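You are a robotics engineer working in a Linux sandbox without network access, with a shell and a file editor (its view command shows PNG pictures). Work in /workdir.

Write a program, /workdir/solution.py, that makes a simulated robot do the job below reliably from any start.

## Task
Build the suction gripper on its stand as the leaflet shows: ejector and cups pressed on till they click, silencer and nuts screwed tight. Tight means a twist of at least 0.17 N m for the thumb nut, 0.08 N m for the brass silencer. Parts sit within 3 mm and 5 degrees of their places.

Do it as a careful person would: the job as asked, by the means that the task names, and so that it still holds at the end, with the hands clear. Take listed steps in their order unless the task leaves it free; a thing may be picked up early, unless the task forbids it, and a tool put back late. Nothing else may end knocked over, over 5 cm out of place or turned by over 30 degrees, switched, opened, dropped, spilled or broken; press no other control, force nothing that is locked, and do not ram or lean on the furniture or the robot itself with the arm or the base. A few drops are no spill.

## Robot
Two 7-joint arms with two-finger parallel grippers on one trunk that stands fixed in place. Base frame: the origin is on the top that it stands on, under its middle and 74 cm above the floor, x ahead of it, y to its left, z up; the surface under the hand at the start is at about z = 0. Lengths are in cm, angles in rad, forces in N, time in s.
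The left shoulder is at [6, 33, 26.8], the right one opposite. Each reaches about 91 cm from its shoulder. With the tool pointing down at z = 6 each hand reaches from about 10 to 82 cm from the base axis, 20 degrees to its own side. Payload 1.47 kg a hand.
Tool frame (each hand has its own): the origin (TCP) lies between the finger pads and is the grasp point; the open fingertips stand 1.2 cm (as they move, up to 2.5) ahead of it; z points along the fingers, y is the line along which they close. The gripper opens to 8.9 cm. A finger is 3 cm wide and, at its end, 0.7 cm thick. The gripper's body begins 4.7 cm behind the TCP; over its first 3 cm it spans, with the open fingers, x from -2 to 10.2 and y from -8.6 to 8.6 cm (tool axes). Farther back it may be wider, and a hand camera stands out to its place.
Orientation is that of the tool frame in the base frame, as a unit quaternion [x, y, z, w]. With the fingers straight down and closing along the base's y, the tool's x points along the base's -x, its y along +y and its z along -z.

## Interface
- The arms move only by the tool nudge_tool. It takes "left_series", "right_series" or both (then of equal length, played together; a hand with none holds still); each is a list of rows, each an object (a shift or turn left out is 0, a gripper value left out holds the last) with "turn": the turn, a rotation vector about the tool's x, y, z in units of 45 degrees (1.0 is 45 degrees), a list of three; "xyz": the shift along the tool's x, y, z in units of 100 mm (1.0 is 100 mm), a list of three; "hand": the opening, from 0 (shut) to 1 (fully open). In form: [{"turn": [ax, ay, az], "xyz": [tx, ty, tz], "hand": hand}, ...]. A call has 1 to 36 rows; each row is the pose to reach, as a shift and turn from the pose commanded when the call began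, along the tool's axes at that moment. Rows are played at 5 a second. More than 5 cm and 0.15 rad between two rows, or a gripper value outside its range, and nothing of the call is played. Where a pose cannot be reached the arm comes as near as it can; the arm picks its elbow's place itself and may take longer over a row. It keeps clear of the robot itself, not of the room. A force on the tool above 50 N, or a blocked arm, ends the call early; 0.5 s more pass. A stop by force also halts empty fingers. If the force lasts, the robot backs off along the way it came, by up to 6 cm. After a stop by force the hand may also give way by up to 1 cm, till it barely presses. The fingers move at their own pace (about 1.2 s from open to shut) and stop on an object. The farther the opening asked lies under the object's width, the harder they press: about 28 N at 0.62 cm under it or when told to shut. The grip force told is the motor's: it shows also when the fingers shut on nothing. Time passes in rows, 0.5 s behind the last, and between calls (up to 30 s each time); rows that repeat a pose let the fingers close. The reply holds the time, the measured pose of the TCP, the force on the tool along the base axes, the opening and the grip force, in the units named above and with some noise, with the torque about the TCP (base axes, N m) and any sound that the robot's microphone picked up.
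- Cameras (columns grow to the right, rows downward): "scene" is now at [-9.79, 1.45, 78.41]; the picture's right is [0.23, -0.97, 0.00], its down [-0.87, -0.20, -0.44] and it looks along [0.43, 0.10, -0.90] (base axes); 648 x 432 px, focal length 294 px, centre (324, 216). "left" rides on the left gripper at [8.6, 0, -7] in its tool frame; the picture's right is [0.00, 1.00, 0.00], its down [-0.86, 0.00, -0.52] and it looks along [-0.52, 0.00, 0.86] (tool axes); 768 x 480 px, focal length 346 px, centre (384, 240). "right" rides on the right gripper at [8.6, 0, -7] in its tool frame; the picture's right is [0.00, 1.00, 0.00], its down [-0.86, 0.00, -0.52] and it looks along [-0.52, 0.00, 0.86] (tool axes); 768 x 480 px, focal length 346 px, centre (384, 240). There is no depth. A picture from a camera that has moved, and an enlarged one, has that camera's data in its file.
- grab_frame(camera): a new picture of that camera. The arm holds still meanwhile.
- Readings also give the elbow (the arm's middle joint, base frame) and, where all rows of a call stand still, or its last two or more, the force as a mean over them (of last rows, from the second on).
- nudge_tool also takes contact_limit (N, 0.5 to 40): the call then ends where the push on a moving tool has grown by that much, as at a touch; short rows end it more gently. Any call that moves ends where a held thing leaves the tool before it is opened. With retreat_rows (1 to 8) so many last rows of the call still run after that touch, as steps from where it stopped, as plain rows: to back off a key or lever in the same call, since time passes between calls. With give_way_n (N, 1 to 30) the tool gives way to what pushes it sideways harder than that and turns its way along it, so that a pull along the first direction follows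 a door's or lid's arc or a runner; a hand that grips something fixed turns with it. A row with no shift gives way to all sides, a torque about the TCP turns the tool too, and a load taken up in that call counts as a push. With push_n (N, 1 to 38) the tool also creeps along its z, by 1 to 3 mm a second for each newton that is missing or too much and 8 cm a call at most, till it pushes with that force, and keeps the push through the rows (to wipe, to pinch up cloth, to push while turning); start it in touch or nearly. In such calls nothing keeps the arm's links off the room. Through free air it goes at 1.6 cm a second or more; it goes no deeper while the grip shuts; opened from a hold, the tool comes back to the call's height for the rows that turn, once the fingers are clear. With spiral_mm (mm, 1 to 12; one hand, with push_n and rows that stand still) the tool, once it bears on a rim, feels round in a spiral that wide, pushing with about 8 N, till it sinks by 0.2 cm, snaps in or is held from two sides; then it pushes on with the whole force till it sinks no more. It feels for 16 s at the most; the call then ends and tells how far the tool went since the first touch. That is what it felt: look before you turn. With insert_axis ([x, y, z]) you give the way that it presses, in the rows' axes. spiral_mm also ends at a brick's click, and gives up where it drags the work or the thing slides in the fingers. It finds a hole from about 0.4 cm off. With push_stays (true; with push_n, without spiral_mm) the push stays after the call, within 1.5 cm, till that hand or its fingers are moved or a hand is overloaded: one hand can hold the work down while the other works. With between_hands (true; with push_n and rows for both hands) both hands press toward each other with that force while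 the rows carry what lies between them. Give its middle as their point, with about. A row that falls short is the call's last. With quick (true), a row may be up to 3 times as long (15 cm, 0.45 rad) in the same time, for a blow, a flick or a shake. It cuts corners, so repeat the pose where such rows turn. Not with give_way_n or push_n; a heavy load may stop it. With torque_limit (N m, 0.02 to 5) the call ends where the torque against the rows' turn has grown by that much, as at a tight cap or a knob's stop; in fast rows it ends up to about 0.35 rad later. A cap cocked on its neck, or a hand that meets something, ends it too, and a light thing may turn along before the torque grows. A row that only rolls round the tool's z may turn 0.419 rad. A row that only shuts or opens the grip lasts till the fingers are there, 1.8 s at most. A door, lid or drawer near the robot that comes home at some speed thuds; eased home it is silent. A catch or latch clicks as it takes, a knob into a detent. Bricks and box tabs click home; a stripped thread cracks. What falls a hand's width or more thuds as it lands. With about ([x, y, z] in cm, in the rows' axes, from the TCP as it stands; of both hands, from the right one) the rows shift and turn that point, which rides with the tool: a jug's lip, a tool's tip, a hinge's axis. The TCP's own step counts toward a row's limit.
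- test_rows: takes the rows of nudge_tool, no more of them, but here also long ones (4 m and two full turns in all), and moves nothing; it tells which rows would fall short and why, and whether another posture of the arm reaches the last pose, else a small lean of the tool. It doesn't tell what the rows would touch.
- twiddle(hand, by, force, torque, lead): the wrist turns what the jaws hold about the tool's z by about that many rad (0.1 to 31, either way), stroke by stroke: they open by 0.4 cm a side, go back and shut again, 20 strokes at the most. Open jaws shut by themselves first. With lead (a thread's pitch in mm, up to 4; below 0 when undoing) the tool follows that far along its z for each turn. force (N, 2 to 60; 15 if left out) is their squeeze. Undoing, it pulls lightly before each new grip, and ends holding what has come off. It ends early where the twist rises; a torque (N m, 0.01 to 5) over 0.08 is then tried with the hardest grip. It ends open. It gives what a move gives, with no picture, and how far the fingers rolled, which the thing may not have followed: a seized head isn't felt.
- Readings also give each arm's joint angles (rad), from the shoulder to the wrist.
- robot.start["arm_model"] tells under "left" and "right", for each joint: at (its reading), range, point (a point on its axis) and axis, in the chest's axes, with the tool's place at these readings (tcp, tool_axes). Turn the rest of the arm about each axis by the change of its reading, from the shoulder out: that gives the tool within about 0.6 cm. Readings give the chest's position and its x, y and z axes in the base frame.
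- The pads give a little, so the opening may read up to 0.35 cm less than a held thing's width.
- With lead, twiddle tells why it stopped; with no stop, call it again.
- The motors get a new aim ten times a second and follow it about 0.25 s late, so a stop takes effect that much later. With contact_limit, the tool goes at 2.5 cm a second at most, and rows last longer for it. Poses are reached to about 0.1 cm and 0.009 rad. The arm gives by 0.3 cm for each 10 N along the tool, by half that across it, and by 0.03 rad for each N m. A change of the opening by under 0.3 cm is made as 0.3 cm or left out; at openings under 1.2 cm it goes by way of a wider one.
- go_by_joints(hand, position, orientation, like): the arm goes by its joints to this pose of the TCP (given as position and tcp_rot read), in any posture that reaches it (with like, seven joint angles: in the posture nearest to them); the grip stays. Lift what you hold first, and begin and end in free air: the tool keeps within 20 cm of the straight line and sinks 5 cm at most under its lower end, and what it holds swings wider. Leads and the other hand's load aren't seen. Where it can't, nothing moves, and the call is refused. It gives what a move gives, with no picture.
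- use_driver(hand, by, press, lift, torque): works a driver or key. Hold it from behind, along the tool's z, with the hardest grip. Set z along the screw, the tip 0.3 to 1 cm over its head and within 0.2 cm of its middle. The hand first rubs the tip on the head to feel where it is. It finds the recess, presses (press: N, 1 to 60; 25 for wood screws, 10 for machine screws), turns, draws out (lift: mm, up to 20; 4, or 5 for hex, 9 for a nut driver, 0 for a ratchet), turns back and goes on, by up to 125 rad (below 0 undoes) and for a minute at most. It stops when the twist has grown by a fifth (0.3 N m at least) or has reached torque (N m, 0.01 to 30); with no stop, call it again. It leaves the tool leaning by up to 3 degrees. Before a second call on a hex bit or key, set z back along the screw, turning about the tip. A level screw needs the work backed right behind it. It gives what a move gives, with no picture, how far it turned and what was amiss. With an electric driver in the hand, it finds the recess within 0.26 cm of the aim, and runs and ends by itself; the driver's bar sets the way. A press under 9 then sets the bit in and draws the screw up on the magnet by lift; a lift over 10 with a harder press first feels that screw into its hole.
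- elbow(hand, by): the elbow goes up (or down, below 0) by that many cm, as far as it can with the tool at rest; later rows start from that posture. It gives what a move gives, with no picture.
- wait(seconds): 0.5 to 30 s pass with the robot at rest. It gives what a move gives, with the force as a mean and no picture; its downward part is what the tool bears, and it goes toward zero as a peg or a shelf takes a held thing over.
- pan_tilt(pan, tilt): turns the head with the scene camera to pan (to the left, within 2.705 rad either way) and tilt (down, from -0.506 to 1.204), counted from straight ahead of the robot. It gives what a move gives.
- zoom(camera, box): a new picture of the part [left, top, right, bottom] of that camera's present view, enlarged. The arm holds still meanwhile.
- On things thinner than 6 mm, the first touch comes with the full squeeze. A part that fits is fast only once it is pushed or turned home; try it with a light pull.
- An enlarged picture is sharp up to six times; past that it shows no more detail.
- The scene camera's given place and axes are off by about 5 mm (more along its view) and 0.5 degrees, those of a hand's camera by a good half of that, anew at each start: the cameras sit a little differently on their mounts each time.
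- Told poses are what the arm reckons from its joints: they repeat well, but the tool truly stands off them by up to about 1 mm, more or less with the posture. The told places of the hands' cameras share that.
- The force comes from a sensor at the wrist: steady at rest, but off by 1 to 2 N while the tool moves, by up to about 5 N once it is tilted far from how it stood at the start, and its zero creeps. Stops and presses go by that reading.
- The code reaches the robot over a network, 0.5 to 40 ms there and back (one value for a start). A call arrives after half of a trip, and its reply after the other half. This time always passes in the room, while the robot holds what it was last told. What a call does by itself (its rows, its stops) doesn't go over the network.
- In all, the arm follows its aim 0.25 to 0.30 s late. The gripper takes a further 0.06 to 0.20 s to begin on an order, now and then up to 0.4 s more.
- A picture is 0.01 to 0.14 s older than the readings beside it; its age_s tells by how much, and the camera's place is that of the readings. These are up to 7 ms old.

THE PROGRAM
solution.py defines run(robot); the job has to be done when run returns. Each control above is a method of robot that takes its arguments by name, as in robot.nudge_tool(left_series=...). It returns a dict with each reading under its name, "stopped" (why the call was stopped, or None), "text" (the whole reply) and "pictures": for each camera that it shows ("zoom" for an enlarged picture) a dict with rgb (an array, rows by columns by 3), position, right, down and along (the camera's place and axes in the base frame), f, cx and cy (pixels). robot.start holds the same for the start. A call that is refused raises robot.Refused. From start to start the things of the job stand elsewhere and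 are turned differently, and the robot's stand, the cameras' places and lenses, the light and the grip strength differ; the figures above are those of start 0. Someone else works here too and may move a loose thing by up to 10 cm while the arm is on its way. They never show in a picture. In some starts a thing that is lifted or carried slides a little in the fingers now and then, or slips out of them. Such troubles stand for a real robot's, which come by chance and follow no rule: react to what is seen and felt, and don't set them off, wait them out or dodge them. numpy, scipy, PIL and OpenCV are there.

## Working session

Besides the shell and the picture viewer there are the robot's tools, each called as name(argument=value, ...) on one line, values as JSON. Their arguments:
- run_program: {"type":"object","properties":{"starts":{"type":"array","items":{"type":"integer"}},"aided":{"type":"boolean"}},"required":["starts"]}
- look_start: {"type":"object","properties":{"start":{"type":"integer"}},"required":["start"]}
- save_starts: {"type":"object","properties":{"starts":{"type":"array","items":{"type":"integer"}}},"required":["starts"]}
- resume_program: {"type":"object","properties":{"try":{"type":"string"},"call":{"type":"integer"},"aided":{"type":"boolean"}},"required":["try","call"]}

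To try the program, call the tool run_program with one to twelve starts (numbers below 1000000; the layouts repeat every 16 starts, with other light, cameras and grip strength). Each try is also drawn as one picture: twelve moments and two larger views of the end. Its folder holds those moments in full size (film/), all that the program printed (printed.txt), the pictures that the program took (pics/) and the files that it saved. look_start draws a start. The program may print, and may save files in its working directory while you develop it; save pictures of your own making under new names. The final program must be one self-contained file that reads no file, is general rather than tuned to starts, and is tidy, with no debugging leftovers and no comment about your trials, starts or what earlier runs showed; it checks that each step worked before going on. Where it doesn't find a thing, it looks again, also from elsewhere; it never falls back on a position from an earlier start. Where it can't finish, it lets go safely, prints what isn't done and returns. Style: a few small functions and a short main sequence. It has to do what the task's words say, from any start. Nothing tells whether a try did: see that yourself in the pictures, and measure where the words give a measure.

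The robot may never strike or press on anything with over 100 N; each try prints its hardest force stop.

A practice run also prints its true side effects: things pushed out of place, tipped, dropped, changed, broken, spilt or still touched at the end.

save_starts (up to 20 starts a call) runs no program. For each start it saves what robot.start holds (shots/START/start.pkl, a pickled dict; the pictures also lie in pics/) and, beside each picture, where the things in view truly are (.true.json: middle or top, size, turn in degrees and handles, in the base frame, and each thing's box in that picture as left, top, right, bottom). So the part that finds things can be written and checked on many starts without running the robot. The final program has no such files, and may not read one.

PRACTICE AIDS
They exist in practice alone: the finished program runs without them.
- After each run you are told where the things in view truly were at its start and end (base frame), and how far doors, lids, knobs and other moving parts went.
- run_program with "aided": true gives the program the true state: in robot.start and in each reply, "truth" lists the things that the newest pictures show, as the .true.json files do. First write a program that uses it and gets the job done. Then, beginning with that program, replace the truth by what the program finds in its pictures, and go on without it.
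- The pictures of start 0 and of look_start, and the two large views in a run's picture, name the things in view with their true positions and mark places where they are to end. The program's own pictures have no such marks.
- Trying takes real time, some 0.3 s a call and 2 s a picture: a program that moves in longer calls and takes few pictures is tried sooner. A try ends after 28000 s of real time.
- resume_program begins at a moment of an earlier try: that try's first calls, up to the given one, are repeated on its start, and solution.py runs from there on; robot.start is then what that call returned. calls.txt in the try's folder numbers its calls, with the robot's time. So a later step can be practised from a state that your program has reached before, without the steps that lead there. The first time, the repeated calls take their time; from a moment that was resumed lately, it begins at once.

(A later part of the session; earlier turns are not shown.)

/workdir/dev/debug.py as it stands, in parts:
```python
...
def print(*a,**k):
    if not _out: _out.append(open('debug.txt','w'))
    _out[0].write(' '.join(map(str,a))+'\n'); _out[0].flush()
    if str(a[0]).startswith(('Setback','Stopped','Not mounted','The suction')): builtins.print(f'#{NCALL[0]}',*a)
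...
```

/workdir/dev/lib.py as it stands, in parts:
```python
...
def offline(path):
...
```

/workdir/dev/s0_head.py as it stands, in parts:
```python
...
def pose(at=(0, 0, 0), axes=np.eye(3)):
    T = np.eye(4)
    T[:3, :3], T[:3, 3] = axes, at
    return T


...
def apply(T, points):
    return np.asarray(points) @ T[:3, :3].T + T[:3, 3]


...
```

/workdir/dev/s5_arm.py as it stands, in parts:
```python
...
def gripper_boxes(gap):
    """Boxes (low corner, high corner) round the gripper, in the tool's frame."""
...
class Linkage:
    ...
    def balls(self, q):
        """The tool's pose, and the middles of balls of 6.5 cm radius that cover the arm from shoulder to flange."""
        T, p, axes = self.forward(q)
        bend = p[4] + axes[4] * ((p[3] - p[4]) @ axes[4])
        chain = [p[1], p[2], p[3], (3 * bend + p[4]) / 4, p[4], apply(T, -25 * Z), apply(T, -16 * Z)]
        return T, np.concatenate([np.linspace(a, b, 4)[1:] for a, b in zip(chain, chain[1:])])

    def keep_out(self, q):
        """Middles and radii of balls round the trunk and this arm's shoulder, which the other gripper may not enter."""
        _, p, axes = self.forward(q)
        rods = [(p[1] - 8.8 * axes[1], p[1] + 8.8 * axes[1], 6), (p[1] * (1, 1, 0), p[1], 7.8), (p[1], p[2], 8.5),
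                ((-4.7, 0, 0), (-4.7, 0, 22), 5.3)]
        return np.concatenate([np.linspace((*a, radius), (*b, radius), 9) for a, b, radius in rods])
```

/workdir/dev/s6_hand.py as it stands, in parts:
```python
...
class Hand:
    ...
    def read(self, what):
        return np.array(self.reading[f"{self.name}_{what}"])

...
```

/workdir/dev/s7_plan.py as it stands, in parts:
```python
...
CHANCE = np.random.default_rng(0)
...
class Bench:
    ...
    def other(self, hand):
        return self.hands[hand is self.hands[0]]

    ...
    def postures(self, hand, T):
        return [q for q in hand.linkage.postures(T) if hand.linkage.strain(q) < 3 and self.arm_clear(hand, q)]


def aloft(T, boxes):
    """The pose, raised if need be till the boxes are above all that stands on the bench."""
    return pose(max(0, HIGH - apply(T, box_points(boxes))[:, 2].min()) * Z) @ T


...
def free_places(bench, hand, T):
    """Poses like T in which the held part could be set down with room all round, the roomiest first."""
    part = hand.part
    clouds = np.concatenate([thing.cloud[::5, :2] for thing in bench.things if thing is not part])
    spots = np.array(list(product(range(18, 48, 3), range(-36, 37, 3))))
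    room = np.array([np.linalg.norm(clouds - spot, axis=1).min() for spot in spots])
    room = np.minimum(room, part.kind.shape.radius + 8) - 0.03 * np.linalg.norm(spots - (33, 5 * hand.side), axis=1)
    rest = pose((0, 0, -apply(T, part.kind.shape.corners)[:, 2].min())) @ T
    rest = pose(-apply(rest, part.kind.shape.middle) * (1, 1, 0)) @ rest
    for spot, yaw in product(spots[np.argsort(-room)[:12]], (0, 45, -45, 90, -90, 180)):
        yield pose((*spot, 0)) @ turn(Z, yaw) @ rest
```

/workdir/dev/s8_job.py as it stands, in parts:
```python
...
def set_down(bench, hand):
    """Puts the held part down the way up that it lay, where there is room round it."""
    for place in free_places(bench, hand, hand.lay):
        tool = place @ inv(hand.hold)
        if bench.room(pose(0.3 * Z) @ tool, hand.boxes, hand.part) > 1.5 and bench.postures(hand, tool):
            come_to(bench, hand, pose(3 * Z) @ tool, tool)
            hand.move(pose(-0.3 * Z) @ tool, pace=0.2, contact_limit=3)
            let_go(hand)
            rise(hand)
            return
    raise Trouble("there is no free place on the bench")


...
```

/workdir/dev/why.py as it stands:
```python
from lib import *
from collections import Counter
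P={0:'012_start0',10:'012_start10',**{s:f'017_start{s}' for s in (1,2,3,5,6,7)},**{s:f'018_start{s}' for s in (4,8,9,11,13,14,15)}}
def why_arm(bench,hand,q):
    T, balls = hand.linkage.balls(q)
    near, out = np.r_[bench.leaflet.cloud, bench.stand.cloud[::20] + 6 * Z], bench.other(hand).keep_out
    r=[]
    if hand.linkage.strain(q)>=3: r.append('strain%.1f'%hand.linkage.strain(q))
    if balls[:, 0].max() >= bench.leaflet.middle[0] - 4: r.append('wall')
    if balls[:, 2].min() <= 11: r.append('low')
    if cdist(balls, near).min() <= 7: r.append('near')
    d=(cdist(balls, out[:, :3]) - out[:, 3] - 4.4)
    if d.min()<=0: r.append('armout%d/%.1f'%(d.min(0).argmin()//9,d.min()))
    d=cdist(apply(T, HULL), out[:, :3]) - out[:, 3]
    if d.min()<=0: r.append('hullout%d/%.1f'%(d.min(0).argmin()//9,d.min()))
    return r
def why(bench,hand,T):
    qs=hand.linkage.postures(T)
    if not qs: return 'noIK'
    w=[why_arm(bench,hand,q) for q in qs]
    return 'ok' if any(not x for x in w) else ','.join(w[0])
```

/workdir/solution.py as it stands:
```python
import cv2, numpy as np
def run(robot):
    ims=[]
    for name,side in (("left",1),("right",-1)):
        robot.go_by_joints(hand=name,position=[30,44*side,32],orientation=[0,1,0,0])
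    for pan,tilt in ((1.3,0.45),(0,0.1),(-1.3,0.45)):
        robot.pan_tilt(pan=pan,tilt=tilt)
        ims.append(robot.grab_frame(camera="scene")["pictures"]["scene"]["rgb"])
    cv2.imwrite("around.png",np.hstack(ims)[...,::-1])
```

```bash
cd /workdir/dev; sed -i 's/apply(T, -25 \* Z), apply(T, -16 \* Z)\]/apply(T, -25 * Z), apply(T, -18 * Z)]/' s5_arm.py; grep -n "18 \* Z" s5_arm.py; cat s[0-9]_*.py debug.py > ../solution.py; python3 -c "import ast;ast.parse(open('/workdir/solution.py').read())"
```

```text
99:        chain = [p[1], p[2], p[3], (3 * bend + p[4]) / 4, p[4], apply(T, -25 * Z), apply(T, -18 * Z)]
```

run_program(starts=[16,23,26,29])

```text
start 16: the program ran to its end; ended at 133 s after 50 calls; force stops 0; side effects: none; picture: runs/020_start16/film.png
truly, at the start (base frame, cm): cup arm middle [37.7, 8.7, 2.6], turned -132.0 degrees; cup arm middle [24.1, 31.0, 2.6], turned -68.0 degrees; thumb nut middle [33.5, 27.9, 0.8], turned -10.0 degrees; suction cup middle [32.0, -13.0, 1.9], turned -66.0 degrees; suction cup middle [10.5, 15.3, 1.1], turned 26.0 degrees; thumb nut middle [41.3, 31.3, 0.8], turned -90.0 degrees; suction cup middle [28.8, 2.4, 1.1], turned 91.0 degrees; suction cup middle [42.5, -3.6, 1.1], turned -107.0 degrees; vacuum ejector middle [13.1, 5.8, 1.1], turned -116.0 degrees; brass silencer middle [25.0, -22.9, 0.8], turned 144.0 degrees; leaflet middle [57.2, 23.6, 13.3], turned -82.0 degrees; cup holder middle [27.0, -7.5, 0.7], turned -90.0 degrees
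truly, at the end (base frame, cm): cup arm middle [37.7, 8.7, 2.6], turned -132.0 degrees; cup arm middle [25.9, 31.7, 2.6], turned -68.0 degrees; thumb nut middle [33.5, 27.9, 0.8], turned -10.0 degrees; suction cup middle [32.0, -13.0, 1.9], turned -66.0 degrees; suction cup middle [10.5, 15.3, 1.1], turned 26.0 degrees; thumb nut middle [41.3, 31.3, 0.8], turned -90.0 degrees; suction cup middle [28.8, 2.4, 1.1], turned 91.0 degrees; suction cup middle [42.5, -3.6, 1.1], turned -107.0 degrees; vacuum ejector middle [13.1, 5.8, 1.1], turned -116.0 degrees; brass silencer middle [25.0, -22.9, 0.8], turned 144.0 degrees
#45 Setback: there is no free place on the bench.
#45 Setback: there is no free place on the bench.
#45 Setback: there is no free place on the bench.
#45 Setback: there is no free place on the bench.
#45 Setback: there is no free place on the bench.
#45 Setback: there is no free place on the bench.
#45 Setback: there is no free place on the bench.
#45 Setback: there is no free place on the bench.
#45 Stopped: too many setbacks.
#50 Not mounted: ejector, silencer, cup arm, cup arm, thumb nut, thumb nut, suction cup, suction cup, suction cup, suction cup

start 23: the program ran to its end; ended at 129 s after 49 calls; force stops 0; side effects: none; picture: runs/020_start23/film.png
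truly, at the start (base frame, cm): cup arm middle [45.3, 4.5, 2.6], turned 164.0 degrees; cup arm middle [34.4, 19.2, 2.6], turned -115.0 degrees; thumb nut middle [43.8, 20.5, 0.8], turned 56.0 degrees; suction cup middle [48.6, -9.7, 1.1], turned 65.0 degrees; suction cup middle [21.4, -0.1, 1.1], turned -9.0 degrees; thumb nut middle [50.6, 14.8, 0.8], turned -176.0 degrees; suction cup middle [30.5, -10.3, 1.1], turned 54.0 degrees; suction cup middle [51.1, -20.8, 1.1], turned 52.0 degrees; vacuum ejector middle [27.5, -27.9, 1.7], turned 180.0 degrees; brass silencer middle [39.3, -7.4, 0.8], turned 96.0 degrees; leaflet middle [65.9, 8.7, 13.3], turned -89.0 degrees; cup holder middle [37.0, -22.5, 0.7], turned -90.0 degrees
truly, at the end (base frame, cm): cup arm middle [45.3, 4.5, 2.6], turned 164.0 degrees; cup arm middle [34.4, 19.2, 2.6], turned -115.0 degrees; thumb nut middle [43.8, 20.5, 0.8], turned 56.0 degrees; suction cup middle [48.6, -9.7, 1.1], turned 65.0 degrees; suction cup middle [21.4, -0.1, 1.1], turned -9.0 degrees; thumb nut middle [50.6, 14.8, 0.8], turned -176.0 degrees; suction cup middle [30.5, -10.3, 1.1], turned 54.0 degrees; suction cup middle [51.1, -20.8, 1.1], turned 52.0 degrees; vacuum ejector middle [27.5, -27.9, 1.7], turned 180.0 degrees; brass silencer middle [40.0, -13.5, 0.8], turned 96.0 degrees
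#44 Setback: there is no free place on the bench.
#44 Setback: there is no free place on the bench.
#44 Setback: there is no free place on the bench.
#44 Setback: there is no free place on the bench.
#44 Setback: there is no free place on the bench.
#44 Setback: there is no free place on the bench.
#44 Setback: there is no free place on the bench.
#44 Setback: there is no free place on the bench.
#44 Stopped: too many setbacks.
#49 Not mounted: ejector, silencer, cup arm, cup arm, thumb nut, thumb nut, suction cup, suction cup, suction cup, suction cup

start 26: the program ran to its end; ended at 209 s after 106 calls; force stops 0; side effects: none; picture: runs/020_start26/film.png
truly, at the start (base frame, cm): cup arm middle [30.7, 13.1, 2.6], turned -116.0 degrees; cup arm middle [14.9, 9.7, 2.6], turned -43.0 degrees; thumb nut middle [45.4, 13.9, 0.8], turned 89.0 degrees; suction cup middle [34.5, 5.7, 2.1], turned -38.0 degrees; suction cup middle [43.4, 7.5, 1.1], turned 124.0 degrees; thumb nut middle [43.7, 21.3, 0.8], turned -119.0 degrees; suction cup middle [12.4, -10.2, 1.1], turned -125.0 degrees; suction cup middle [25.5, -4.0, 2.1], turned -60.0 degrees; vacuum ejector middle [51.8, -27.5, 1.1], turned 94.0 degrees; brass silencer middle [48.1, -3.6, 0.8], turned -87.0 degrees; leaflet middle [62.8, -0.1, 13.3], turned -88.0 degrees; cup holder middle [32.0, -22.5, 0.7], turned -90.0 degrees
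truly, at the end (base frame, cm): cup arm middle [30.7, 13.1, 2.6], turned -116.0 degrees; cup arm middle [14.9, 9.7, 2.6], turned -43.0 degrees; thumb nut middle [45.4, 13.9, 0.8], turned 89.0 degrees; suction cup middle [33.0, 23.9, 1.1], turned -38.0 degrees; suction cup middle [43.4, 7.5, 1.1], turned 124.0 degrees; thumb nut middle [43.7, 21.3, 0.8], turned -119.0 degrees; suction cup middle [12.4, -10.2, 1.1], turned -125.0 degrees; suction cup middle [30.3, -13.4, 1.5], turned 24.0 degrees; vacuum ejector middle [51.8, -27.5, 1.1], turned 94.0 degrees; brass silencer middle [48.1, -3.6, 0.8], turned -87.0 degrees
#59 Setback: the right arm has no free way.
#61 Setback: the right arm has no free way.
#63 Setback: the right arm has no free way.
#65 Setback: the right arm has no free way.
#67 Setback: the right arm has no free way.
#69 Setback: the right arm has no free way.
#71 Setback: the right arm has no free way.
#73 Setback: the right arm has no free way.
#73 Stopped: too many setbacks.
#79 Not mounted: ejector, silencer, cup arm, cup arm, thumb nut, thumb nut, suction cup, suction cup, suction cup, suction cup

start 29: the program ran to its end; ended at 1002 s after 275 calls; force stops 0; side effects: none; picture: runs/020_start29/film.png
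truly, at the start (base frame, cm): cup arm middle [7.4, 16.2, 2.6], turned -21.0 degrees; cup arm middle [37.5, 40.1, 2.6], turned -70.0 degrees; thumb nut middle [44.4, 11.4, 0.8], turned 45.0 degrees; suction cup middle [40.8, -2.6, 1.1], turned -79.0 degrees; suction cup middle [12.6, -18.6, 1.1], turned 69.0 degrees; thumb nut middle [41.5, 4.0, 0.8], turned -45.0 degrees; suction cup middle [33.7, -10.4, 1.9], turned 143.0 degrees; suction cup middle [20.3, 9.4, 1.1], turned -162.0 degrees; vacuum ejector middle [27.1, -12.4, 1.6], turned -169.0 degrees; brass silencer middle [14.5, -11.5, 0.8], turned 153.0 degrees; leaflet middle [62.8, 19.2, 13.3], turned -84.0 degrees; cup holder middle [38.3, -15.1, 0.7], turned -79.0 degrees
truly, at the end (base frame, cm): cup arm middle [30.0, 16.4, 8.7], turned -90.0 degrees; cup arm middle [30.1, 3.6, 8.7], turned 90.0 degrees; thumb nut middle [30.0, 3.6, 8.3], turned -51.0 degrees; suction cup middle [25.0, 16.4, 11.7], turned 170.0 degrees; suction cup middle [25.1, 3.6, 11.7], turned 115.0 degrees; thumb nut middle [30.0, 16.4, 8.3], turned -125.0 degrees; suction cup middle [35.1, 3.6, 11.7], turned 114.0 degrees; suction cup middle [35.0, 16.4, 11.7], turned -149.0 degrees; vacuum ejector middle [30.0, 10.0, 7.6], turned -90.0 degrees; brass silencer middle [31.3, 10.0, 9.7], turned 55.0 degrees
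#163 Setback: the fingers missed the thumb nut.
#275 The suction gripper is built.
```

```bash
cd /workdir/runs; for s in 16 23; do grep -v "^find\|^calib" 020_start$s/debug.txt | tail -28 | cut -c1-220 | grep -v Setback; done; echo; grep -v "^find\|^calib" 020_start26/debug.txt | sed -n '22,70p' | cut -c1-260; grep -A3 -B12 "missed" 020_start29/debug.txt | cut -c1-220
```

```text
   #31 55s nudge r {'contact_limit': 8} p[25.03, 16.01, 21.06] F[0.1, 0.1, 0.3] gap 8.88/0.1  
   #33 57s go_by r  p[21.03, 14.98, 30.97] F[0.0, 0.3, 0.3] gap 8.88/0.0  
   #34 58s nudge r {'contact_limit': 8} p[21.14, 15.07, 31.03] F[0.0, 0.2, 0.2] gap 8.88/0.0  
===== clear_round_stand  cpu 49s
   #37 94s go_by r  p[35.99, -46.04, 60.03] F[0.0, -0.1, -0.1] gap 8.88/0.0  
   #38 98s go_by l  p[27.53, 32.54, 17.06] F[0.5, 0.0, 0.4] gap 8.88/0.1  
   #39 102s nudge l {'contact_limit': 8} p[27.42, 32.59, 9.88] F[0.5, 0.1, 0.3] gap 4.56/0.0  
look_at: True [24.15 31.01  0.04] yaw 22.6 tilt 0.7 pic 15 (1.0s)
   #41 104s nudge l  p[27.37, 32.31, 7.89] F[0.5, -0.3, 0.2] gap 3.16/0.0  
   #42 108s nudge l {'contact_limit': 5} p[26.06, 31.83, 3.08] F[0.4, -0.1, 0.0] gap 3.16/0.1  
   #43 109s nudge l  p[26.07, 31.82, 3.08] F[0.9, -0.2, 0.4] gap 1.6/27.6  
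   #44 111s nudge l  p[27.88, 32.48, 9.84] F[0.8, -0.1, -0.9] gap 1.6/28.2  
   #45 114s nudge l  p[27.84, 32.52, 21.62] F[0.6, 0.0, -0.7] gap 1.6/27.9  
Stopped: too many setbacks.
   #46 123s nudge l {'contact_limit': 3} p[27.82, 32.51, 3.12] F[0.7, -0.2, -0.6] gap 1.6/27.3  
   #47 124s nudge l  p[27.83, 32.51, 3.12] F[0.6, -0.2, 0.1] gap 2.84/0.1  
   #48 126s nudge l  p[29.61, 33.25, 9.87] F[0.7, 0.0, 0.2] gap 2.84/0.1  
   #49 128s nudge l  p[29.61, 33.3, 18.29] F[0.7, 0.0, 0.3] gap 2.84/0.0  
   #50 133s go_by l  p[36.02, 46.03, 60.02] F[0.2, 0.2, 0.0] gap 2.84/0.1  
Not mounted: ejector, silencer, cup arm, cup arm, thumb nut, thumb nut, suction cup, suction cup, suction cup, suction cup
   #30 55s go_by r  p[34.92, 1.13, 21.04] F[0.3, -0.6, 0.6] gap 8.88/0.1  
   #31 56s nudge r {'contact_limit': 8} p[34.91, 1.17, 20.99] F[0.2, -0.3, 0.6] gap 8.88/0.1  
   #33 59s go_by r  p[30.89, 0.11, 31.05] F[0.3, -0.3, 0.3] gap 8.88/0.1  
   #34 60s nudge r {'contact_limit': 8} p[30.94, 0.2, 30.92] F[0.2, -0.3, 0.2] gap 8.88/0.1  
===== clear_round_stand  cpu 46s
   #37 93s go_by r  p[40.55, -14.62, 17.46] F[-0.5, -0.9, -0.2] gap 8.88/0.1  
   #38 98s nudge r {'contact_limit': 8} p[40.49, -14.56, 6.33] F[-0.2, -0.7, 0.2] gap 5.81/0.0  
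look_at: True [37.93 -7.46  0.8 ] yaw 96.4 tilt 90.0 pic 15 (0.9s)
   #40 100s nudge r  p[39.93, -12.65, 5.45] F[-0.1, -0.7, 0.1] gap 3.59/0.0  
   #41 103s nudge r {'contact_limit': 5} p[39.42, -8.31, 2.78] F[-0.4, -0.9, 0.3] gap 3.59/0.1  
   #42 105s nudge r  p[39.43, -8.31, 2.78] F[-0.3, -1.0, 0.4] gap 2.81/27.7  
   #43 107s nudge r  p[40.04, -14.34, 6.3] F[-0.1, -0.4, 0.2] gap 2.81/27.8  
   #44 110s nudge r  p[40.04, -14.34, 18.69] F[-0.3, -0.7, 0.3] gap 2.81/28.1  
Stopped: too many setbacks.
   #45 118s nudge r {'contact_limit': 3} p[40.12, -14.32, 2.82] F[-0.5, -0.4, 0.3] gap 2.81/28.4  
   #46 120s nudge r  p[40.12, -14.33, 2.82] F[-0.5, -0.4, 0.5] gap 3.96/0.1  
   #47 122s nudge r  p[40.76, -20.36, 6.29] F[0.1, -0.6, 0.7] gap 3.96/0.1  
   #48 124s nudge r  p[40.73, -20.33, 18.09] F[0.1, -0.6, 0.3] gap 3.96/0.0  
   #49 129s go_by r  p[36.01, -45.95, 59.98] F[0.2, 0.1, 0.7] gap 3.96/0.1  
Not mounted: ejector, silencer, cup arm, cup arm, thumb nut, thumb nut, suction cup, suction cup, suction cup, suction cup

   #37 93s go_by r  p[35.98, -45.99, 60.02] F[-0.3, 0.1, -0.5] gap 8.88/0.0  
   #38 98s go_by l  p[35.73, 5.69, 16.76] F[0.2, -0.1, 0.2] gap 8.88/0.1  
   #39 101s nudge l {'contact_limit': 8} p[35.81, 5.69, 11.58] F[-0.1, 0.0, 0.2] gap 5.2/0.0  
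look_at: True [34.47  5.68  1.  ] yaw -1.2 tilt 0.4 pic 15 (0.5s)
   #41 102s nudge l  p[35.68, 5.61, 9.69] F[0.1, 0.0, -0.1] gap 3.8/0.1  
   #42 105s nudge l {'contact_limit': 5} p[35.68, 5.59, 4.64] F[0.0, 0.4, 0.2] gap 3.8/0.0  
   #43 107s nudge l  p[35.68, 5.58, 4.66] F[0.0, -0.1, 0.9] gap 1.47/27.9  
   #44 110s nudge l  p[35.79, 5.63, 19.21] F[0.0, -0.4, 0.0] gap 1.47/27.8  
   #45 111s go_by l  p[34.19, 23.95, 19.14] F[-0.5, -1.0, 0.0] gap 1.47/28.2  
   #46 117s nudge l {'contact_limit': 8} p[34.18, 23.91, 6.69] F[-0.2, 0.0, 0.1] gap 1.47/27.8  
   #47 121s nudge l {'contact_limit': 3} p[34.22, 23.86, 3.65] F[0.1, -0.2, 0.5] gap 1.47/28.4 stopped in row 18 (left hand): TOUCH 
   #48 123s nudge l  p[34.22, 23.86, 3.65] F[-0.2, 0.1, 0.4] gap 3.36/0.0  
   #49 126s nudge l  p[34.22, 23.85, 18.01] F[-0.3, 0.0, 0.0] gap 3.36/0.1  
   #50 136s go_by l  p[35.99, 45.97, 59.99] F[-0.1, 0.1, 0.0] gap 3.36/0.0  
   #51 140s go_by r  p[24.21, -3.88, 16.72] F[-0.3, 0.2, 0.2] gap 8.88/0.0  
   #52 143s nudge r {'contact_limit': 8} p[24.24, -4.0, 11.69] F[-0.2, 0.3, 0.4] gap 5.2/0.0  
look_at: True [25.51 -3.97  1.  ] yaw 0.4 tilt 0.0 pic 16 (0.8s)
   #54 145s nudge r  p[24.3, -3.91, 9.58] F[-0.5, 0.0, -0.1] gap 3.8/0.1  
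   #55 148s nudge r {'contact_limit': 5} p[24.28, -3.97, 4.66] F[-0.2, 0.0, 0.2] gap 3.8/0.1  
   #56 150s nudge r  p[24.29, -3.97, 4.67] F[-0.3, 0.2, 0.4] gap 1.47/27.8  
   #57 153s nudge r  p[24.36, -4.03, 19.22] F[-0.5, 0.2, -0.1] gap 1.47/27.9  
   REFUSED go_by_joints right [21.   25.78 19.18] [ 1.36  0.49 -0.06  1.48  0.03  1.16  2.87] it found no way there; nothing moved
   #58 155s go_by r  p[36.01, -30.03, 41.93] F[-0.4, -0.1, -0.3] gap 1.47/28.4  
   REFUSED go_by_joints right [21.   25.78 19.18] [ 1.36  0.49 -0.06  1.48  0.03  1.16  2.87] it found no way there; nothing moved
   #59 157s go_by r  p[30.01, -10.0, 36.03] F[-0.5, -0.2, 0.2] gap 1.47/28.6  
   REFUSED go_by_joints right [21.   25.78 19.18] [ 1.36  0.49 -0.06  1.48  0.03  1.16  2.87] it found no way there; nothing moved
Setback: the right arm has no free way.
   REFUSED go_by_joints right [21.   25.78 19.18] [ 1.36  0.49 -0.06  1.48  0.03  1.16  2.87] it found no way there; nothing moved
   #60 159s go_by r  p[36.04, -29.91, 42.0] F[-0.5, 0.2, -0.3] gap 1.47/27.7  
   REFUSED go_by_joints right [21.   25.78 19.18] [ 1.36  0.49 -0.06  1.48  0.03  1.16  2.87] it found no way there; nothing moved
   #61 161s go_by r  p[30.07, -10.03, 35.98] F[-0.4, 0.1, 0.0] gap 1.47/27.9  
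   REFUSED go_by_joints right [21.   25.78 19.18] [ 1.36  0.49 -0.06  1.48  0.03  1.16  2.87] it found no way there; nothing moved
Setback: the right arm has no free way.
   REFUSED go_by_joints right [21.   25.78 19.18] [ 1.36  0.49 -0.06  1.48  0.03  1.16  2.87] it found no way there; nothing moved
   #62 163s go_by r  p[36.01, -29.91, 41.97] F[-0.8, 0.0, 0.2] gap 1.47/27.8  
   REFUSED go_by_joints right [21.   25.78 19.18] [ 1.36  0.49 -0.06  1.48  0.03  1.16  2.87] it found no way there; nothing moved
   #63 165s go_by r  p[29.99, -10.08, 36.06] F[-0.5, -0.1, -0.2] gap 1.47/27.7  
   REFUSED go_by_joints right [21.   25.78 19.18] [ 1.36  0.49 -0.06  1.48  0.03  1.16  2.87] it found no way there; nothing moved
Setback: the right arm has no free way.
   REFUSED go_by_joints right [21.   25.78 19.18] [ 1.36  0.49 -0.06  1.48  0.03  1.16  2.87] it found no way there; nothing moved
   #64 168s go_by r  p[36.04, -29.89, 42.02] F[-0.4, -0.2, -0.1] gap 1.47/28.2  
   REFUSED go_by_joints right [21.   25.78 19.18] [ 1.36  0.49 -0.06  1.48  0.03  1.16  2.87] it found no way there; nothing moved
   #65 170s go_by r  p[29.99, -10.05, 36.01] F[-0.2, 0.7, -0.4] gap 1.47/28.0  
   REFUSED go_by_joints right [21.   25.78 19.18] [ 1.36  0.49 -0.06  1.48  0.03  1.16  2.87] it found no way there; nothing moved
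Setback: the right arm has no free way.
   REFUSED go_by_joints right [21.   25.78 19.18] [ 1.36  0.49 -0.06  1.48  0.03  1.16  2.87] it found no way there; nothing moved
   #66 172s go_by r  p[36.0, -29.86, 42.01] F[-0.4, 0.2, -0.2] gap 1.47/28.2  
   REFUSED go_by_joints right [21.   25.78 19.18] [ 1.36  0.49 -0.06  1.48  0.03  1.16  2.87] it found no way there; nothing moved
   #67 174s go_by r  p[30.02, -10.08, 36.07] F[-0.4, 0.4, -0.2] gap 1.47/28.3  
look_on_seat: [ 0.   -0.03  0.03] [ 0.1  0.2 -0.1] share 0.64 score 8.8 pic 36 (0.1s)
===== mount thumb nut cpu 84s
   #155 588s nudge l  p[29.9, 16.45, 17.98] F[-0.1, -0.3, -0.5] gap 3.45/0.1  
   #156 594s go_by l  p[44.45, 11.42, 17.94] F[0.2, 0.1, 0.2] gap 3.45/0.2  
   #157 598s nudge l {'contact_limit': 8} p[44.41, 11.45, 10.25] F[0.1, -0.3, 0.6] gap 5.37/0.0  
find: thumb nut 9.6 [44.3 11.4  0.8] t0 (0.8s)
look_at: True [44.34 11.35  0.  ] yaw -0.5 tilt 0.3 pic 37 (0.9s)
   #159 600s nudge l  p[44.38, 11.38, 8.21] F[0.1, 0.4, -0.3] gap 3.97/0.0  
   #160 603s nudge l {'contact_limit': 5} p[44.34, 11.37, 3.28] F[-0.3, -0.1, -0.3] gap 3.97/0.0  
   #161 605s nudge l  p[44.34, 11.37, 3.28] F[-0.3, -0.1, -0.4] gap 0.0/22.7  
   #162 606s nudge l  p[44.34, 11.37, 3.28] F[-0.3, -0.2, -0.4] gap 4.0/0.2  
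   #163 608s nudge l  p[44.38, 11.34, 10.23] F[0.1, 0.1, 0.0] gap 4.0/0.0  
Setback: the fingers missed the thumb nut.
   #164 610s nudge l  p[44.45, 11.37, 17.93] F[-0.2, 0.0, -0.2] gap 4.0/0.1  
   #165 613s go_by l  p[35.99, 46.07, 59.99] F[0.3, 0.3, -0.4] gap 4.0/0.1  
find: holder 8.0 [ 38.5 -15.1   0.7] t0 (2.0s)
```

View /workdir/runs/020_start29/film.png

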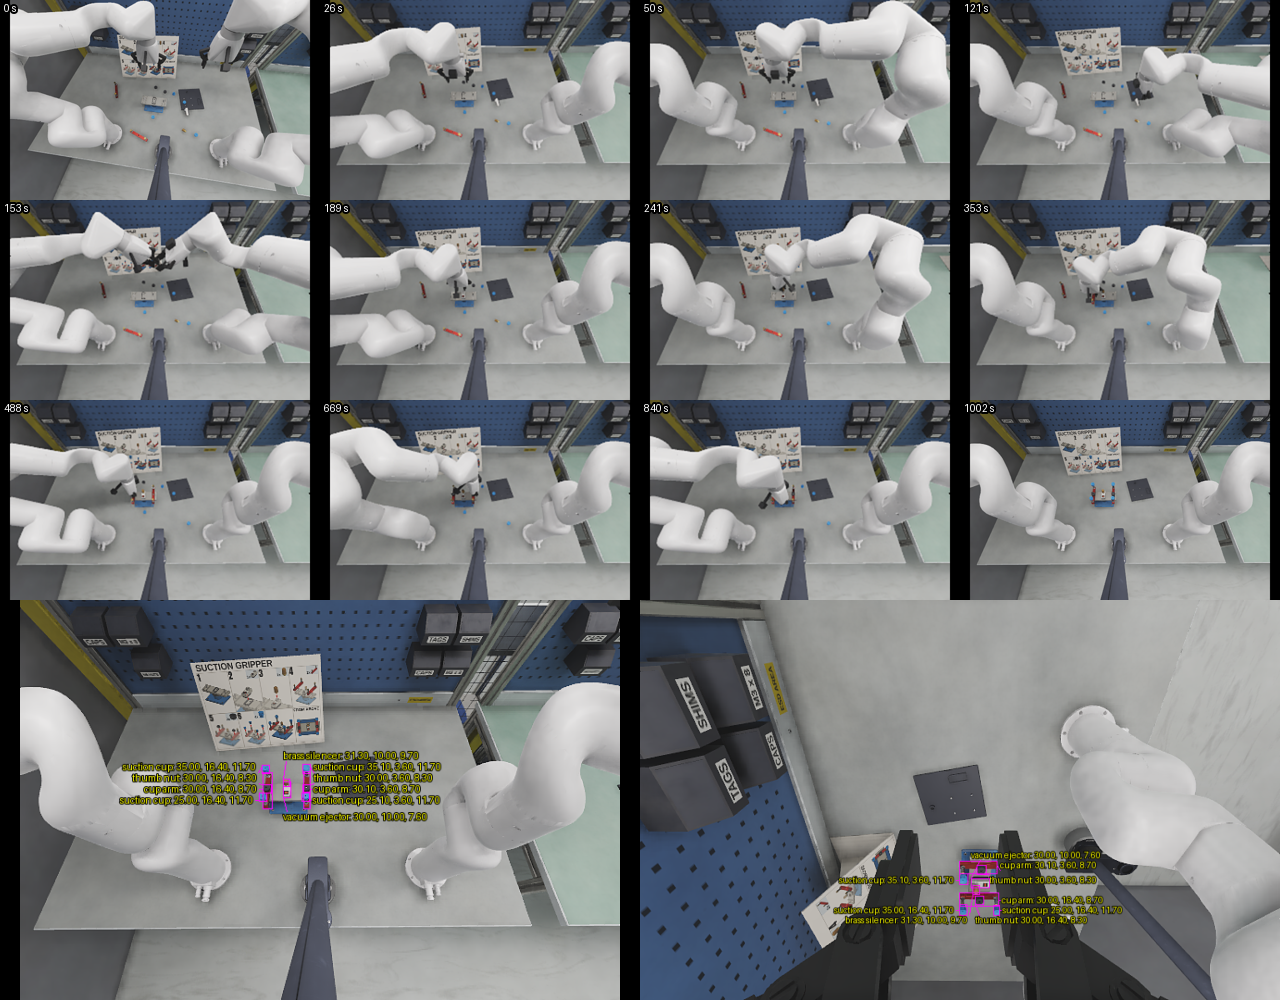

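```bash
cd /workdir/runs; grep -v "^   #\|^calib" 020_start29/debug.txt | cut -c1-170 | sed 's/ (.*s)$//' | head -120; grep "twidd\|push_n" 020_start29/debug.txt | cut -c1-330 | sed 's/p\[[^]]*\]//'
```

```text
===== get_to_know  cpu 1s
find: leaflet 1.8 [63.5 20.3 13.3] t90; 0.8 [ 86.9 -70.   13.3] t90
find: stand 4.6 [30.4 10.9  4.4] t0
find: holder 7.6 [ 38.5 -15.1   0.7] t0
find: cup arm 5.5 [37.5 40.1  2.6] t0; 5.4 [ 7.3 16.1  2.6] t1; 1.8 [ 5.6 16.7  0.8] t90
find: suction cup 8.3 [ 33.8 -10.5   1.9] t0; 6.9 [40.9 -2.7  1.1] t180; 6.9 [ 12.6 -18.8   1.1] t0; 6.8 [20.2  9.3  1.1] t0
find: silencer 4.5 [ 14.5 -11.6   0.8] t90; 0.0 [42.6 41.7  1.4] t180
find: thumb nut 10.1 [44.4 11.4  0.7] t0; 10.0 [41.5  3.9  0.7] t0; 4.3 [ 28.3 -13.8   1.2] t90
find: ejector 7.1 [ 26.8 -12.6   1.1] t89; 2.5 [40.2 40.6  1.2] t168
===== clear_round_stand  cpu 60s
===== mount ejector cpu 61s
find: ejector 5.1 [ 27.  -12.5   1.9] t90
look_at: False [ 27.46 -13.79   1.9 ] yaw 19.4 tilt 90.2 pic 15
find: ejector 5.0 [ 27.  -12.5   1.9] t90
look_at: True [ 27.48 -13.77   1.88] yaw 19.2 tilt 90.9 pic 16
check_hold: ejector [-0.48  0.06  0.53] [ 1.6  0.8 -1. ] share 0.35 score 4.7 pic 17
check_hold: ejector [-0.33 -0.06  0.58] [-1.7  3.7  0.9] share 0.44 score 3.7 pic 19
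seat_as_seen: [-0.    0.    0.02] [-0.  -0.  -0.1] share 0.50 score 2.2 pic 19
check_hold: ejector [ 0.16  0.01 -0.14] [-1.   1.  -0.1] share 0.55 score 5.3 pic 20
lower: True off [ 0.1  -0.01  0.06]
look_on_seat: [-0.02  0.    0.02] [ 0.1 -0.1 -0.2] share 0.59 score 6.6 pic 21
===== mount silencer cpu 70s
find: silencer 8.0 [ 14.4 -11.5   0.8] t90
look_at: True [ 13.81 -12.74   0.8 ] yaw 152.7 tilt 90.1 pic 22
check_hold: silencer [ 0.15 -0.05 -0.04] [ 0.  -0.  -0.2] share 0.76 score 8.3 pic 23
check_hold: silencer [-0.03  0.03 -0.01] [ 0.2  0.2 -0. ] share 0.68 score 3.7 pic 25
seat_as_seen: [0.03 0.12 0.  ] [-0.  -0.  -0.1] share 0.53 score 5.4 pic 25
lower: True off [-0.02  0.07  0.35]
look_on_seat: [-0.06 -0.08  0.14] [ 0.7  0.3 -0. ] share 0.48 score 5.2 pic 26
===== mount cup arm cpu 78s
find: cup arm 3.2 [ 7.3 16.2  2.6] t0; -0.1 [ 6.9 20.1  0.7] t92; -0.3 [10.1 18.3  0.7] t92
look_at: True [ 7.31 16.17  0.03] yaw 69.8 tilt 0.4 pic 27
check_hold: cup arm [-0.09  0.03  0.04] [ 0.1  0.1 -0.3] share 0.37 score 1.5 pic 28
seat_as_seen: [0.08 0.06 0.  ] [-0.   0.   0.3] share 0.38 score 2.1 pic 28
lower: True off [0.07 0.03 0.08]
look_on_seat: [ 0.   -0.01 -0.01] [-0.1  0.6 -0. ] share 0.42 score 2.5 pic 29
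===== mount cup arm cpu 80s
find: cup arm 3.1 [37.4 40.   2.6] t0; -0.1 [36.6 37.9  0.8] t92; -0.1 [35.8 41.3  0.8] t92
look_at: True [37.42 40.04  0.01] yaw 20.6 tilt 0.2 pic 30
check_hold: cup arm [ 0.15 -0.07 -0.03] [ 0.1  0.  -0. ] share 0.41 score 1.7 pic 31
seat_as_seen: [-0.02  0.02  0.02] [ 0.  -0.  -0.1] share 0.44 score 2.1 pic 31
lower: True off [ 0.03 -0.07  0.03]
look_on_seat: [ 0.05 -0.05  0.01] [-0.   0.3  0. ] share 0.44 score 2.5 pic 32
===== mount thumb nut cpu 81s
find: thumb nut 9.7 [41.4  4.   0.8] t0
look_at: True [41.41  3.96  0.  ] yaw -0.4 tilt 0.1 pic 33
check_hold: thumb nut [-0.05 -0.12 -0.03] [-0.1 -0.2 -0. ] share 0.60 score 6.5 pic 34
seat_as_seen: [-0.04 -0.02 -0.  ] [ 0.   0.  -0.2] share 0.53 score 1.2 pic 34
check_hold: thumb nut [ 0.03  0.   -0.03] [-0.2  0.3 -0. ] share 0.62 score 6.7 pic 35
lower: True off [-0.03  0.01  0.59]
look_on_seat: [ 0.   -0.03  0.03] [ 0.1  0.2 -0.1] share 0.64 score 8.8 pic 36
===== mount thumb nut cpu 84s
find: thumb nut 9.6 [44.3 11.4  0.8] t0
look_at: True [44.34 11.35  0.  ] yaw -0.5 tilt 0.3 pic 37
Setback: the fingers missed the thumb nut.
find: holder 8.0 [ 38.5 -15.1   0.7] t0
find: suction cup 7.9 [ 33.8 -10.5   1.9] t0; 6.9 [40.9 -2.7  1.1] t180; 6.9 [ 12.6 -18.8   1.1] t0; 6.9 [20.2  9.3  1.1] t0; 0.9 [34.2  8.5  2.1] t89
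find: thumb nut 10.0 [51.8  5.4  0.7] t0; 3.2 [29.7 17.   1.3] t90; 2.6 [32.1 17.1  1.3] t90
find: thumb nut 9.5 [51.6  5.4  0.8] t0
look_at: True [51.63  5.44  0.  ] yaw -0.5 tilt 0.1 pic 44
check_hold: thumb nut [-0.   -0.14 -0.01] [-0.1 -0.1 -0. ] share 0.66 score 7.8 pic 45
seat_as_seen: [ 0.02 -0.01  0.  ] [ 0.  -0.  -0.2] share 0.44 score 0.6 pic 45
check_hold: thumb nut [-0.    0.   -0.02] [-0.3  0.4 -0. ] share 0.69 score 7.0 pic 46
lower: True off [-0.07  0.13  0.61]
look_on_seat: [-0.02  0.02  0.02] [-0.1  0.  -0.1] share 0.60 score 8.4 pic 47
===== mount suction cup cpu 101s
find: suction cup 8.5 [20.2  9.3  1.1] t0
look_at: True [20.25  9.32 -0.  ] yaw 0.7 tilt 0.1 pic 48
check_hold: suction cup [ 0.09 -0.06  0.02] [ 0.3  0.2 -0.4] share 0.54 score 1.2 pic 49
seat_as_seen: [ 0.   -0.01  0.01] [ 0.   0.  -0.1] share 0.44 score 1.1 pic 49
lower: True off [-0.02 -0.01  0.1 ]
look_on_seat: [0.02 0.01 0.  ] [-0.1 -0.1  0. ] share 0.65 score 8.2 pic 50
===== mount suction cup cpu 103s
find: suction cup 9.4 [40.7 -2.6  1.1] t180
look_at: True [40.74 -2.59  2.2 ] yaw -0.2 tilt 179.5 pic 51
check_hold: suction cup [ 0.09 -0.1   0.03] [ 0.1  2.8 -0. ] share 0.57 score 1.9 pic 52
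check_hold: suction cup [-0.19  0.02 -0.03] [0.1 0.4 0. ] share 0.48 score 5.0 pic 54
seat_as_seen: [-0.01  0.18 -0.  ] [-0.  -0.   0.7] share 0.46 score 2.4 pic 54
lower: True off [-0.08  0.08  0.08]
look_on_seat: [-0.03  0.08 -0.06] [-0.3 -0.2  0. ] share 0.51 score 6.7 pic 55
===== mount suction cup cpu 108s
find: suction cup 7.8 [ 33.6 -10.3   1.9] t0
look_at: True [ 33.64 -10.3    0.8 ] yaw 0.1 tilt 0.1 pic 56
check_hold: suction cup [-0.11  0.11  0.02] [ 0.4 -0.6 -0. ] share 0.55 score 3.1 pic 57
seat_as_seen: [0.04 0.02 0.  ] [-0.   0.   0.2] share 0.42 score 1.1 pic 57
lower: True off [0.08 0.07 0.14]
look_on_seat: [ 0.09  0.04 -0.05] [-0.3  0.1 -0. ] share 0.58 score 7.2 pic 58
===== mount suction cup cpu 111s
find: suction cup 8.3 [ 12.6 -18.7   1.1] t0
look_at: True [ 12.58 -18.67  -0.  ] yaw -0.1 tilt 0.2 pic 59
check_hold: suction cup [ 0.12 -0.09  0.01] [ 0.3 -0.6 -0. ] share 0.60 score 4.6 pic 60
seat_as_seen: [ 0.04 -0.03  0.01] [ 0.  -0.   0.1] share 0.51 score 2.2 pic 60
lower: True off [0.   0.01 0.34]
look_on_seat: [ 0.03  0.   -0.02] [ 0.  -0.1  0. ] share 0.67 score 8.4 pic 61
The suction gripper is built.
   #65 176s nudge l {'push_n': 8, 'spiral_mm': 4}  F[-0.4, -0.2, 1.0] gap 2.2/27.5 stopped in row 3 (left hand): it sank and bears again, or is held from two sides the left tool went since the first touch: [0.2, 0.04, -0.42]
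   #67 179s nudge l {'push_n': 32}  F[-11.9, 11.7, 32.3] gap 2.2/27.4  heard: snap
   #99 318s twidd r {'by': 31, 'torque': 0.12, 'lead': 1.0}  F[-0.5, 0.2, 0.3] gap 2.44/0.2 the twist at the wrist rose to the torque asked for fingers rolled: 18.448 | strokes: 8
   #148 428s nudge l {'push_n': 8, 'spiral_mm': 4}  F[-0.7, -0.4, 0.3] gap 2.23/27.4 stopped in row 3 (left hand): it sank and bears again, or is held from two sides the left tool went since the first touch: [0.01, 0.02, -0.03]
   #150 488s twidd l {'by': 31, 'torque': 0.25, 'lead': 1.0}  F[-0.3, 0.0, 0.3] gap 3.45/0.0  fingers rolled: 16.232 | strokes: 6
   #151 548s twidd l {'by': 31, 'torque': 0.25, 'lead': 1.0}  F[-0.1, 0.1, 0.2] gap 3.45/0.0  fingers rolled: 15.708 | strokes: 6
   #152 584s twidd l {'by': 31, 'torque': 0.25, 'lead': 1.0}  F[-0.5, 0.1, 0.0] gap 3.45/0.1 the twist at the wrist rose to the torque asked for fingers rolled: 5.655 | strokes: 4
   #186 669s nudge l {'push_n': 8, 'spiral_mm': 4}  F[0.4, -0.3, 0.6] gap 2.41/28.1 stopped in row 3 (left hand): it sank and bears again, or is held from two sides the left tool went since the first touch: [-0.17, 0.16, -0.51]
   #188 735s twidd l {'by': 31, 'torque': 0.25, 'lead': 1.0}  F[0.4, 0.0, 0.0] gap 3.6/0.0  fingers rolled: 21.118 | strokes: 7
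   #189 796s twidd l {'by': 31, 'torque': 0.25, 'lead': 1.0}  F[0.3, -0.1, 0.3] gap 3.6/0.2  fingers rolled: 15.882 | strokes: 6
   #190 820s twidd l {'by': 31, 'torque': 0.25, 'lead': 1.0}  F[-0.4, -0.2, 0.5] gap 3.65/0.2 the twist at the wrist rose to the torque asked for fingers rolled: 1.484 | strokes: 3
   #206 856s nudge l {'push_n': 25}  F[-8.7, 5.3, 24.3] gap 2.15/27.9  heard: snap
   #237 916s nudge r {'push_n': 25}  F[-6.5, -10.2, 25.4] gap 2.12/28.1  heard: snap
   #253 952s nudge r {'push_n': 25}  F[-5.9, -8.3, 23.9] gap 2.15/27.4  heard: snap
   #271 994s nudge l {'push_n': 25}  F[-7.7, 12.2, 24.5] gap 2.15/27.9  heard: snap
```

```bash
cd /workdir/dev; grep -n "go_by" ../runs/020_start29/debug.txt | sed -n '24,34p' | cut -c1-120; grep -c REFUSED ../runs/020_start29/debug.txt; cat > t8.py <<'E'
from why import *
def marg(bench,hand,q):
    T, balls = hand.linkage.balls(q); out=bench.other(hand).keep_out
    a=cdist(balls, out[:, :3]) - out[:, 3] - 4.4; b=cdist(apply(T, HULL), out[:, :3]) - out[:, 3]
    print(T[:3,3],T[:3,0],'arm',a.min(0).reshape(4,9).min(1),'hull',b.min(0).reshape(4,9).min(1))
bench,seats=offline('/workdir/runs/020_start26/state_36.pkl')
print(bench.hands[0].home_q, bench.hands[0].keep_out[[0,8]])
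marg(bench,bench.hands[1],np.array([1.36,0.49,-0.06,1.48,0.03,1.16,2.87]))
E
OMP_NUM_THREADS=1 python3 t8.py; grep -n "joint angles" -r ../runs/020_start26/calls.txt | head -3; sed -n '50p;57,60p' ../runs/020_start26/calls.txt | cut -c1-300
```

```text
114:   #109 339s go_by r  p[29.91, 16.4, 18.71] F[-0.2, -0.1, -1.3] gap 1.59/28.2  
127:   #119 362s go_by r  p[35.97, -45.95, 59.98] F[-0.5, -0.1, 0.1] gap 2.84/0.1  
128:   #120 364s go_by l  p[37.53, 40.09, 17.97] F[-0.2, 0.4, 0.0] gap 3.07/0.1  
136:   #127 381s go_by l  p[29.95, 3.55, 18.49] F[-0.3, 0.1, -0.9] gap 1.59/28.5  
148:   #136 399s go_by l  p[41.57, 4.04, 17.96] F[-0.5, 0.1, 0.1] gap 2.84/0.1  
156:   #143 414s go_by l  p[29.86, 16.4, 18.66] F[-0.3, 0.1, 0.3] gap 2.29/28.2  
172:   #156 594s go_by l  p[44.45, 11.42, 17.94] F[0.2, 0.1, 0.2] gap 3.45/0.2  
183:   #165 613s go_by l  p[35.99, 46.07, 59.99] F[0.3, 0.3, -0.4] gap 4.0/0.1  
187:   #172 631s go_by l  p[35.96, 30.02, 41.99] F[0.3, 0.1, 0.0] gap 4.0/0.1  
188:   #173 633s go_by l  p[51.82, 5.43, 17.88] F[0.1, 0.1, 0.7] gap 4.0/0.0  
196:   #180 653s go_by l  p[29.93, 3.66, 18.82] F[0.4, 0.5, 0.1] gap 2.41/27.7  
0
[-1.76 -0.07  1.22  0.86  0.09  2.3   1.09] [[14.62 34.67 26.8   6.  ]
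 [-2.66 31.31 26.8   6.  ]]
[21.49 25.86 19.46] [-0.   -1.   -0.01] arm [ 5.14  7.95  3.49 23.89] hull [-0.61  2.27  1.6  23.93]
50 136.1 s go_by_joints
57 153.0 s nudge_tool
58 154.8 s go_by_joints
59 156.8 s go_by_joints
60 159.1 s go_by_joints
```

```bash
cd /workdir/dev; python3 - <<'E'
def sub(f,a,b):
    s=open(f).read(); assert s.count(a)==1,(f,a,s.count(a)); open(f,'w').write(s.replace(a,b))
sub('s8_job.py','''        tool = place @ inv(hand.hold)
        if bench.room(pose(0.3 * Z) @ tool, hand.boxes, hand.part) > 1.5 and bench.postures(hand, tool):
''','''        tool = place @ inv(hand.hold)
        way = [pose(Z) @ tool, aloft(tool, hand.boxes)]
        if all(bench.room(W, gripper_boxes(hand.width + 1.2), hand.part) > 1.5 and bench.postures(hand, W) for W in way):
''')
sub('s7_plan.py','''    spots = np.array(list(product(range(18, 48, 3), range(-36, 37, 3))))
    room = np.array([np.linalg.norm(clouds - spot, axis=1).min() for spot in spots])
    room = np.minimum(room, part.kind.shape.radius + 8) - 0.03 * np.linalg.norm(spots - (33, 5 * hand.side), axis=1)
''','''    spots = np.array([(x, y) for x in range(15, 48, 3) for y in range(-39, 40, 3) if np.hypot(x - 6, abs(y) - 33) > 25])
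    room = np.minimum(cdist(spots, clouds).min(1), part.kind.shape.radius + 8) + 0.3 * bench.setbacks * CHANCE.random(len(spots))
    room -= 0.03 * np.linalg.norm(spots - (33, 5 * hand.side), axis=1)
''')
E
cat s[0-9]_*.py debug.py > ../solution.py
```

```text
(no output)
```

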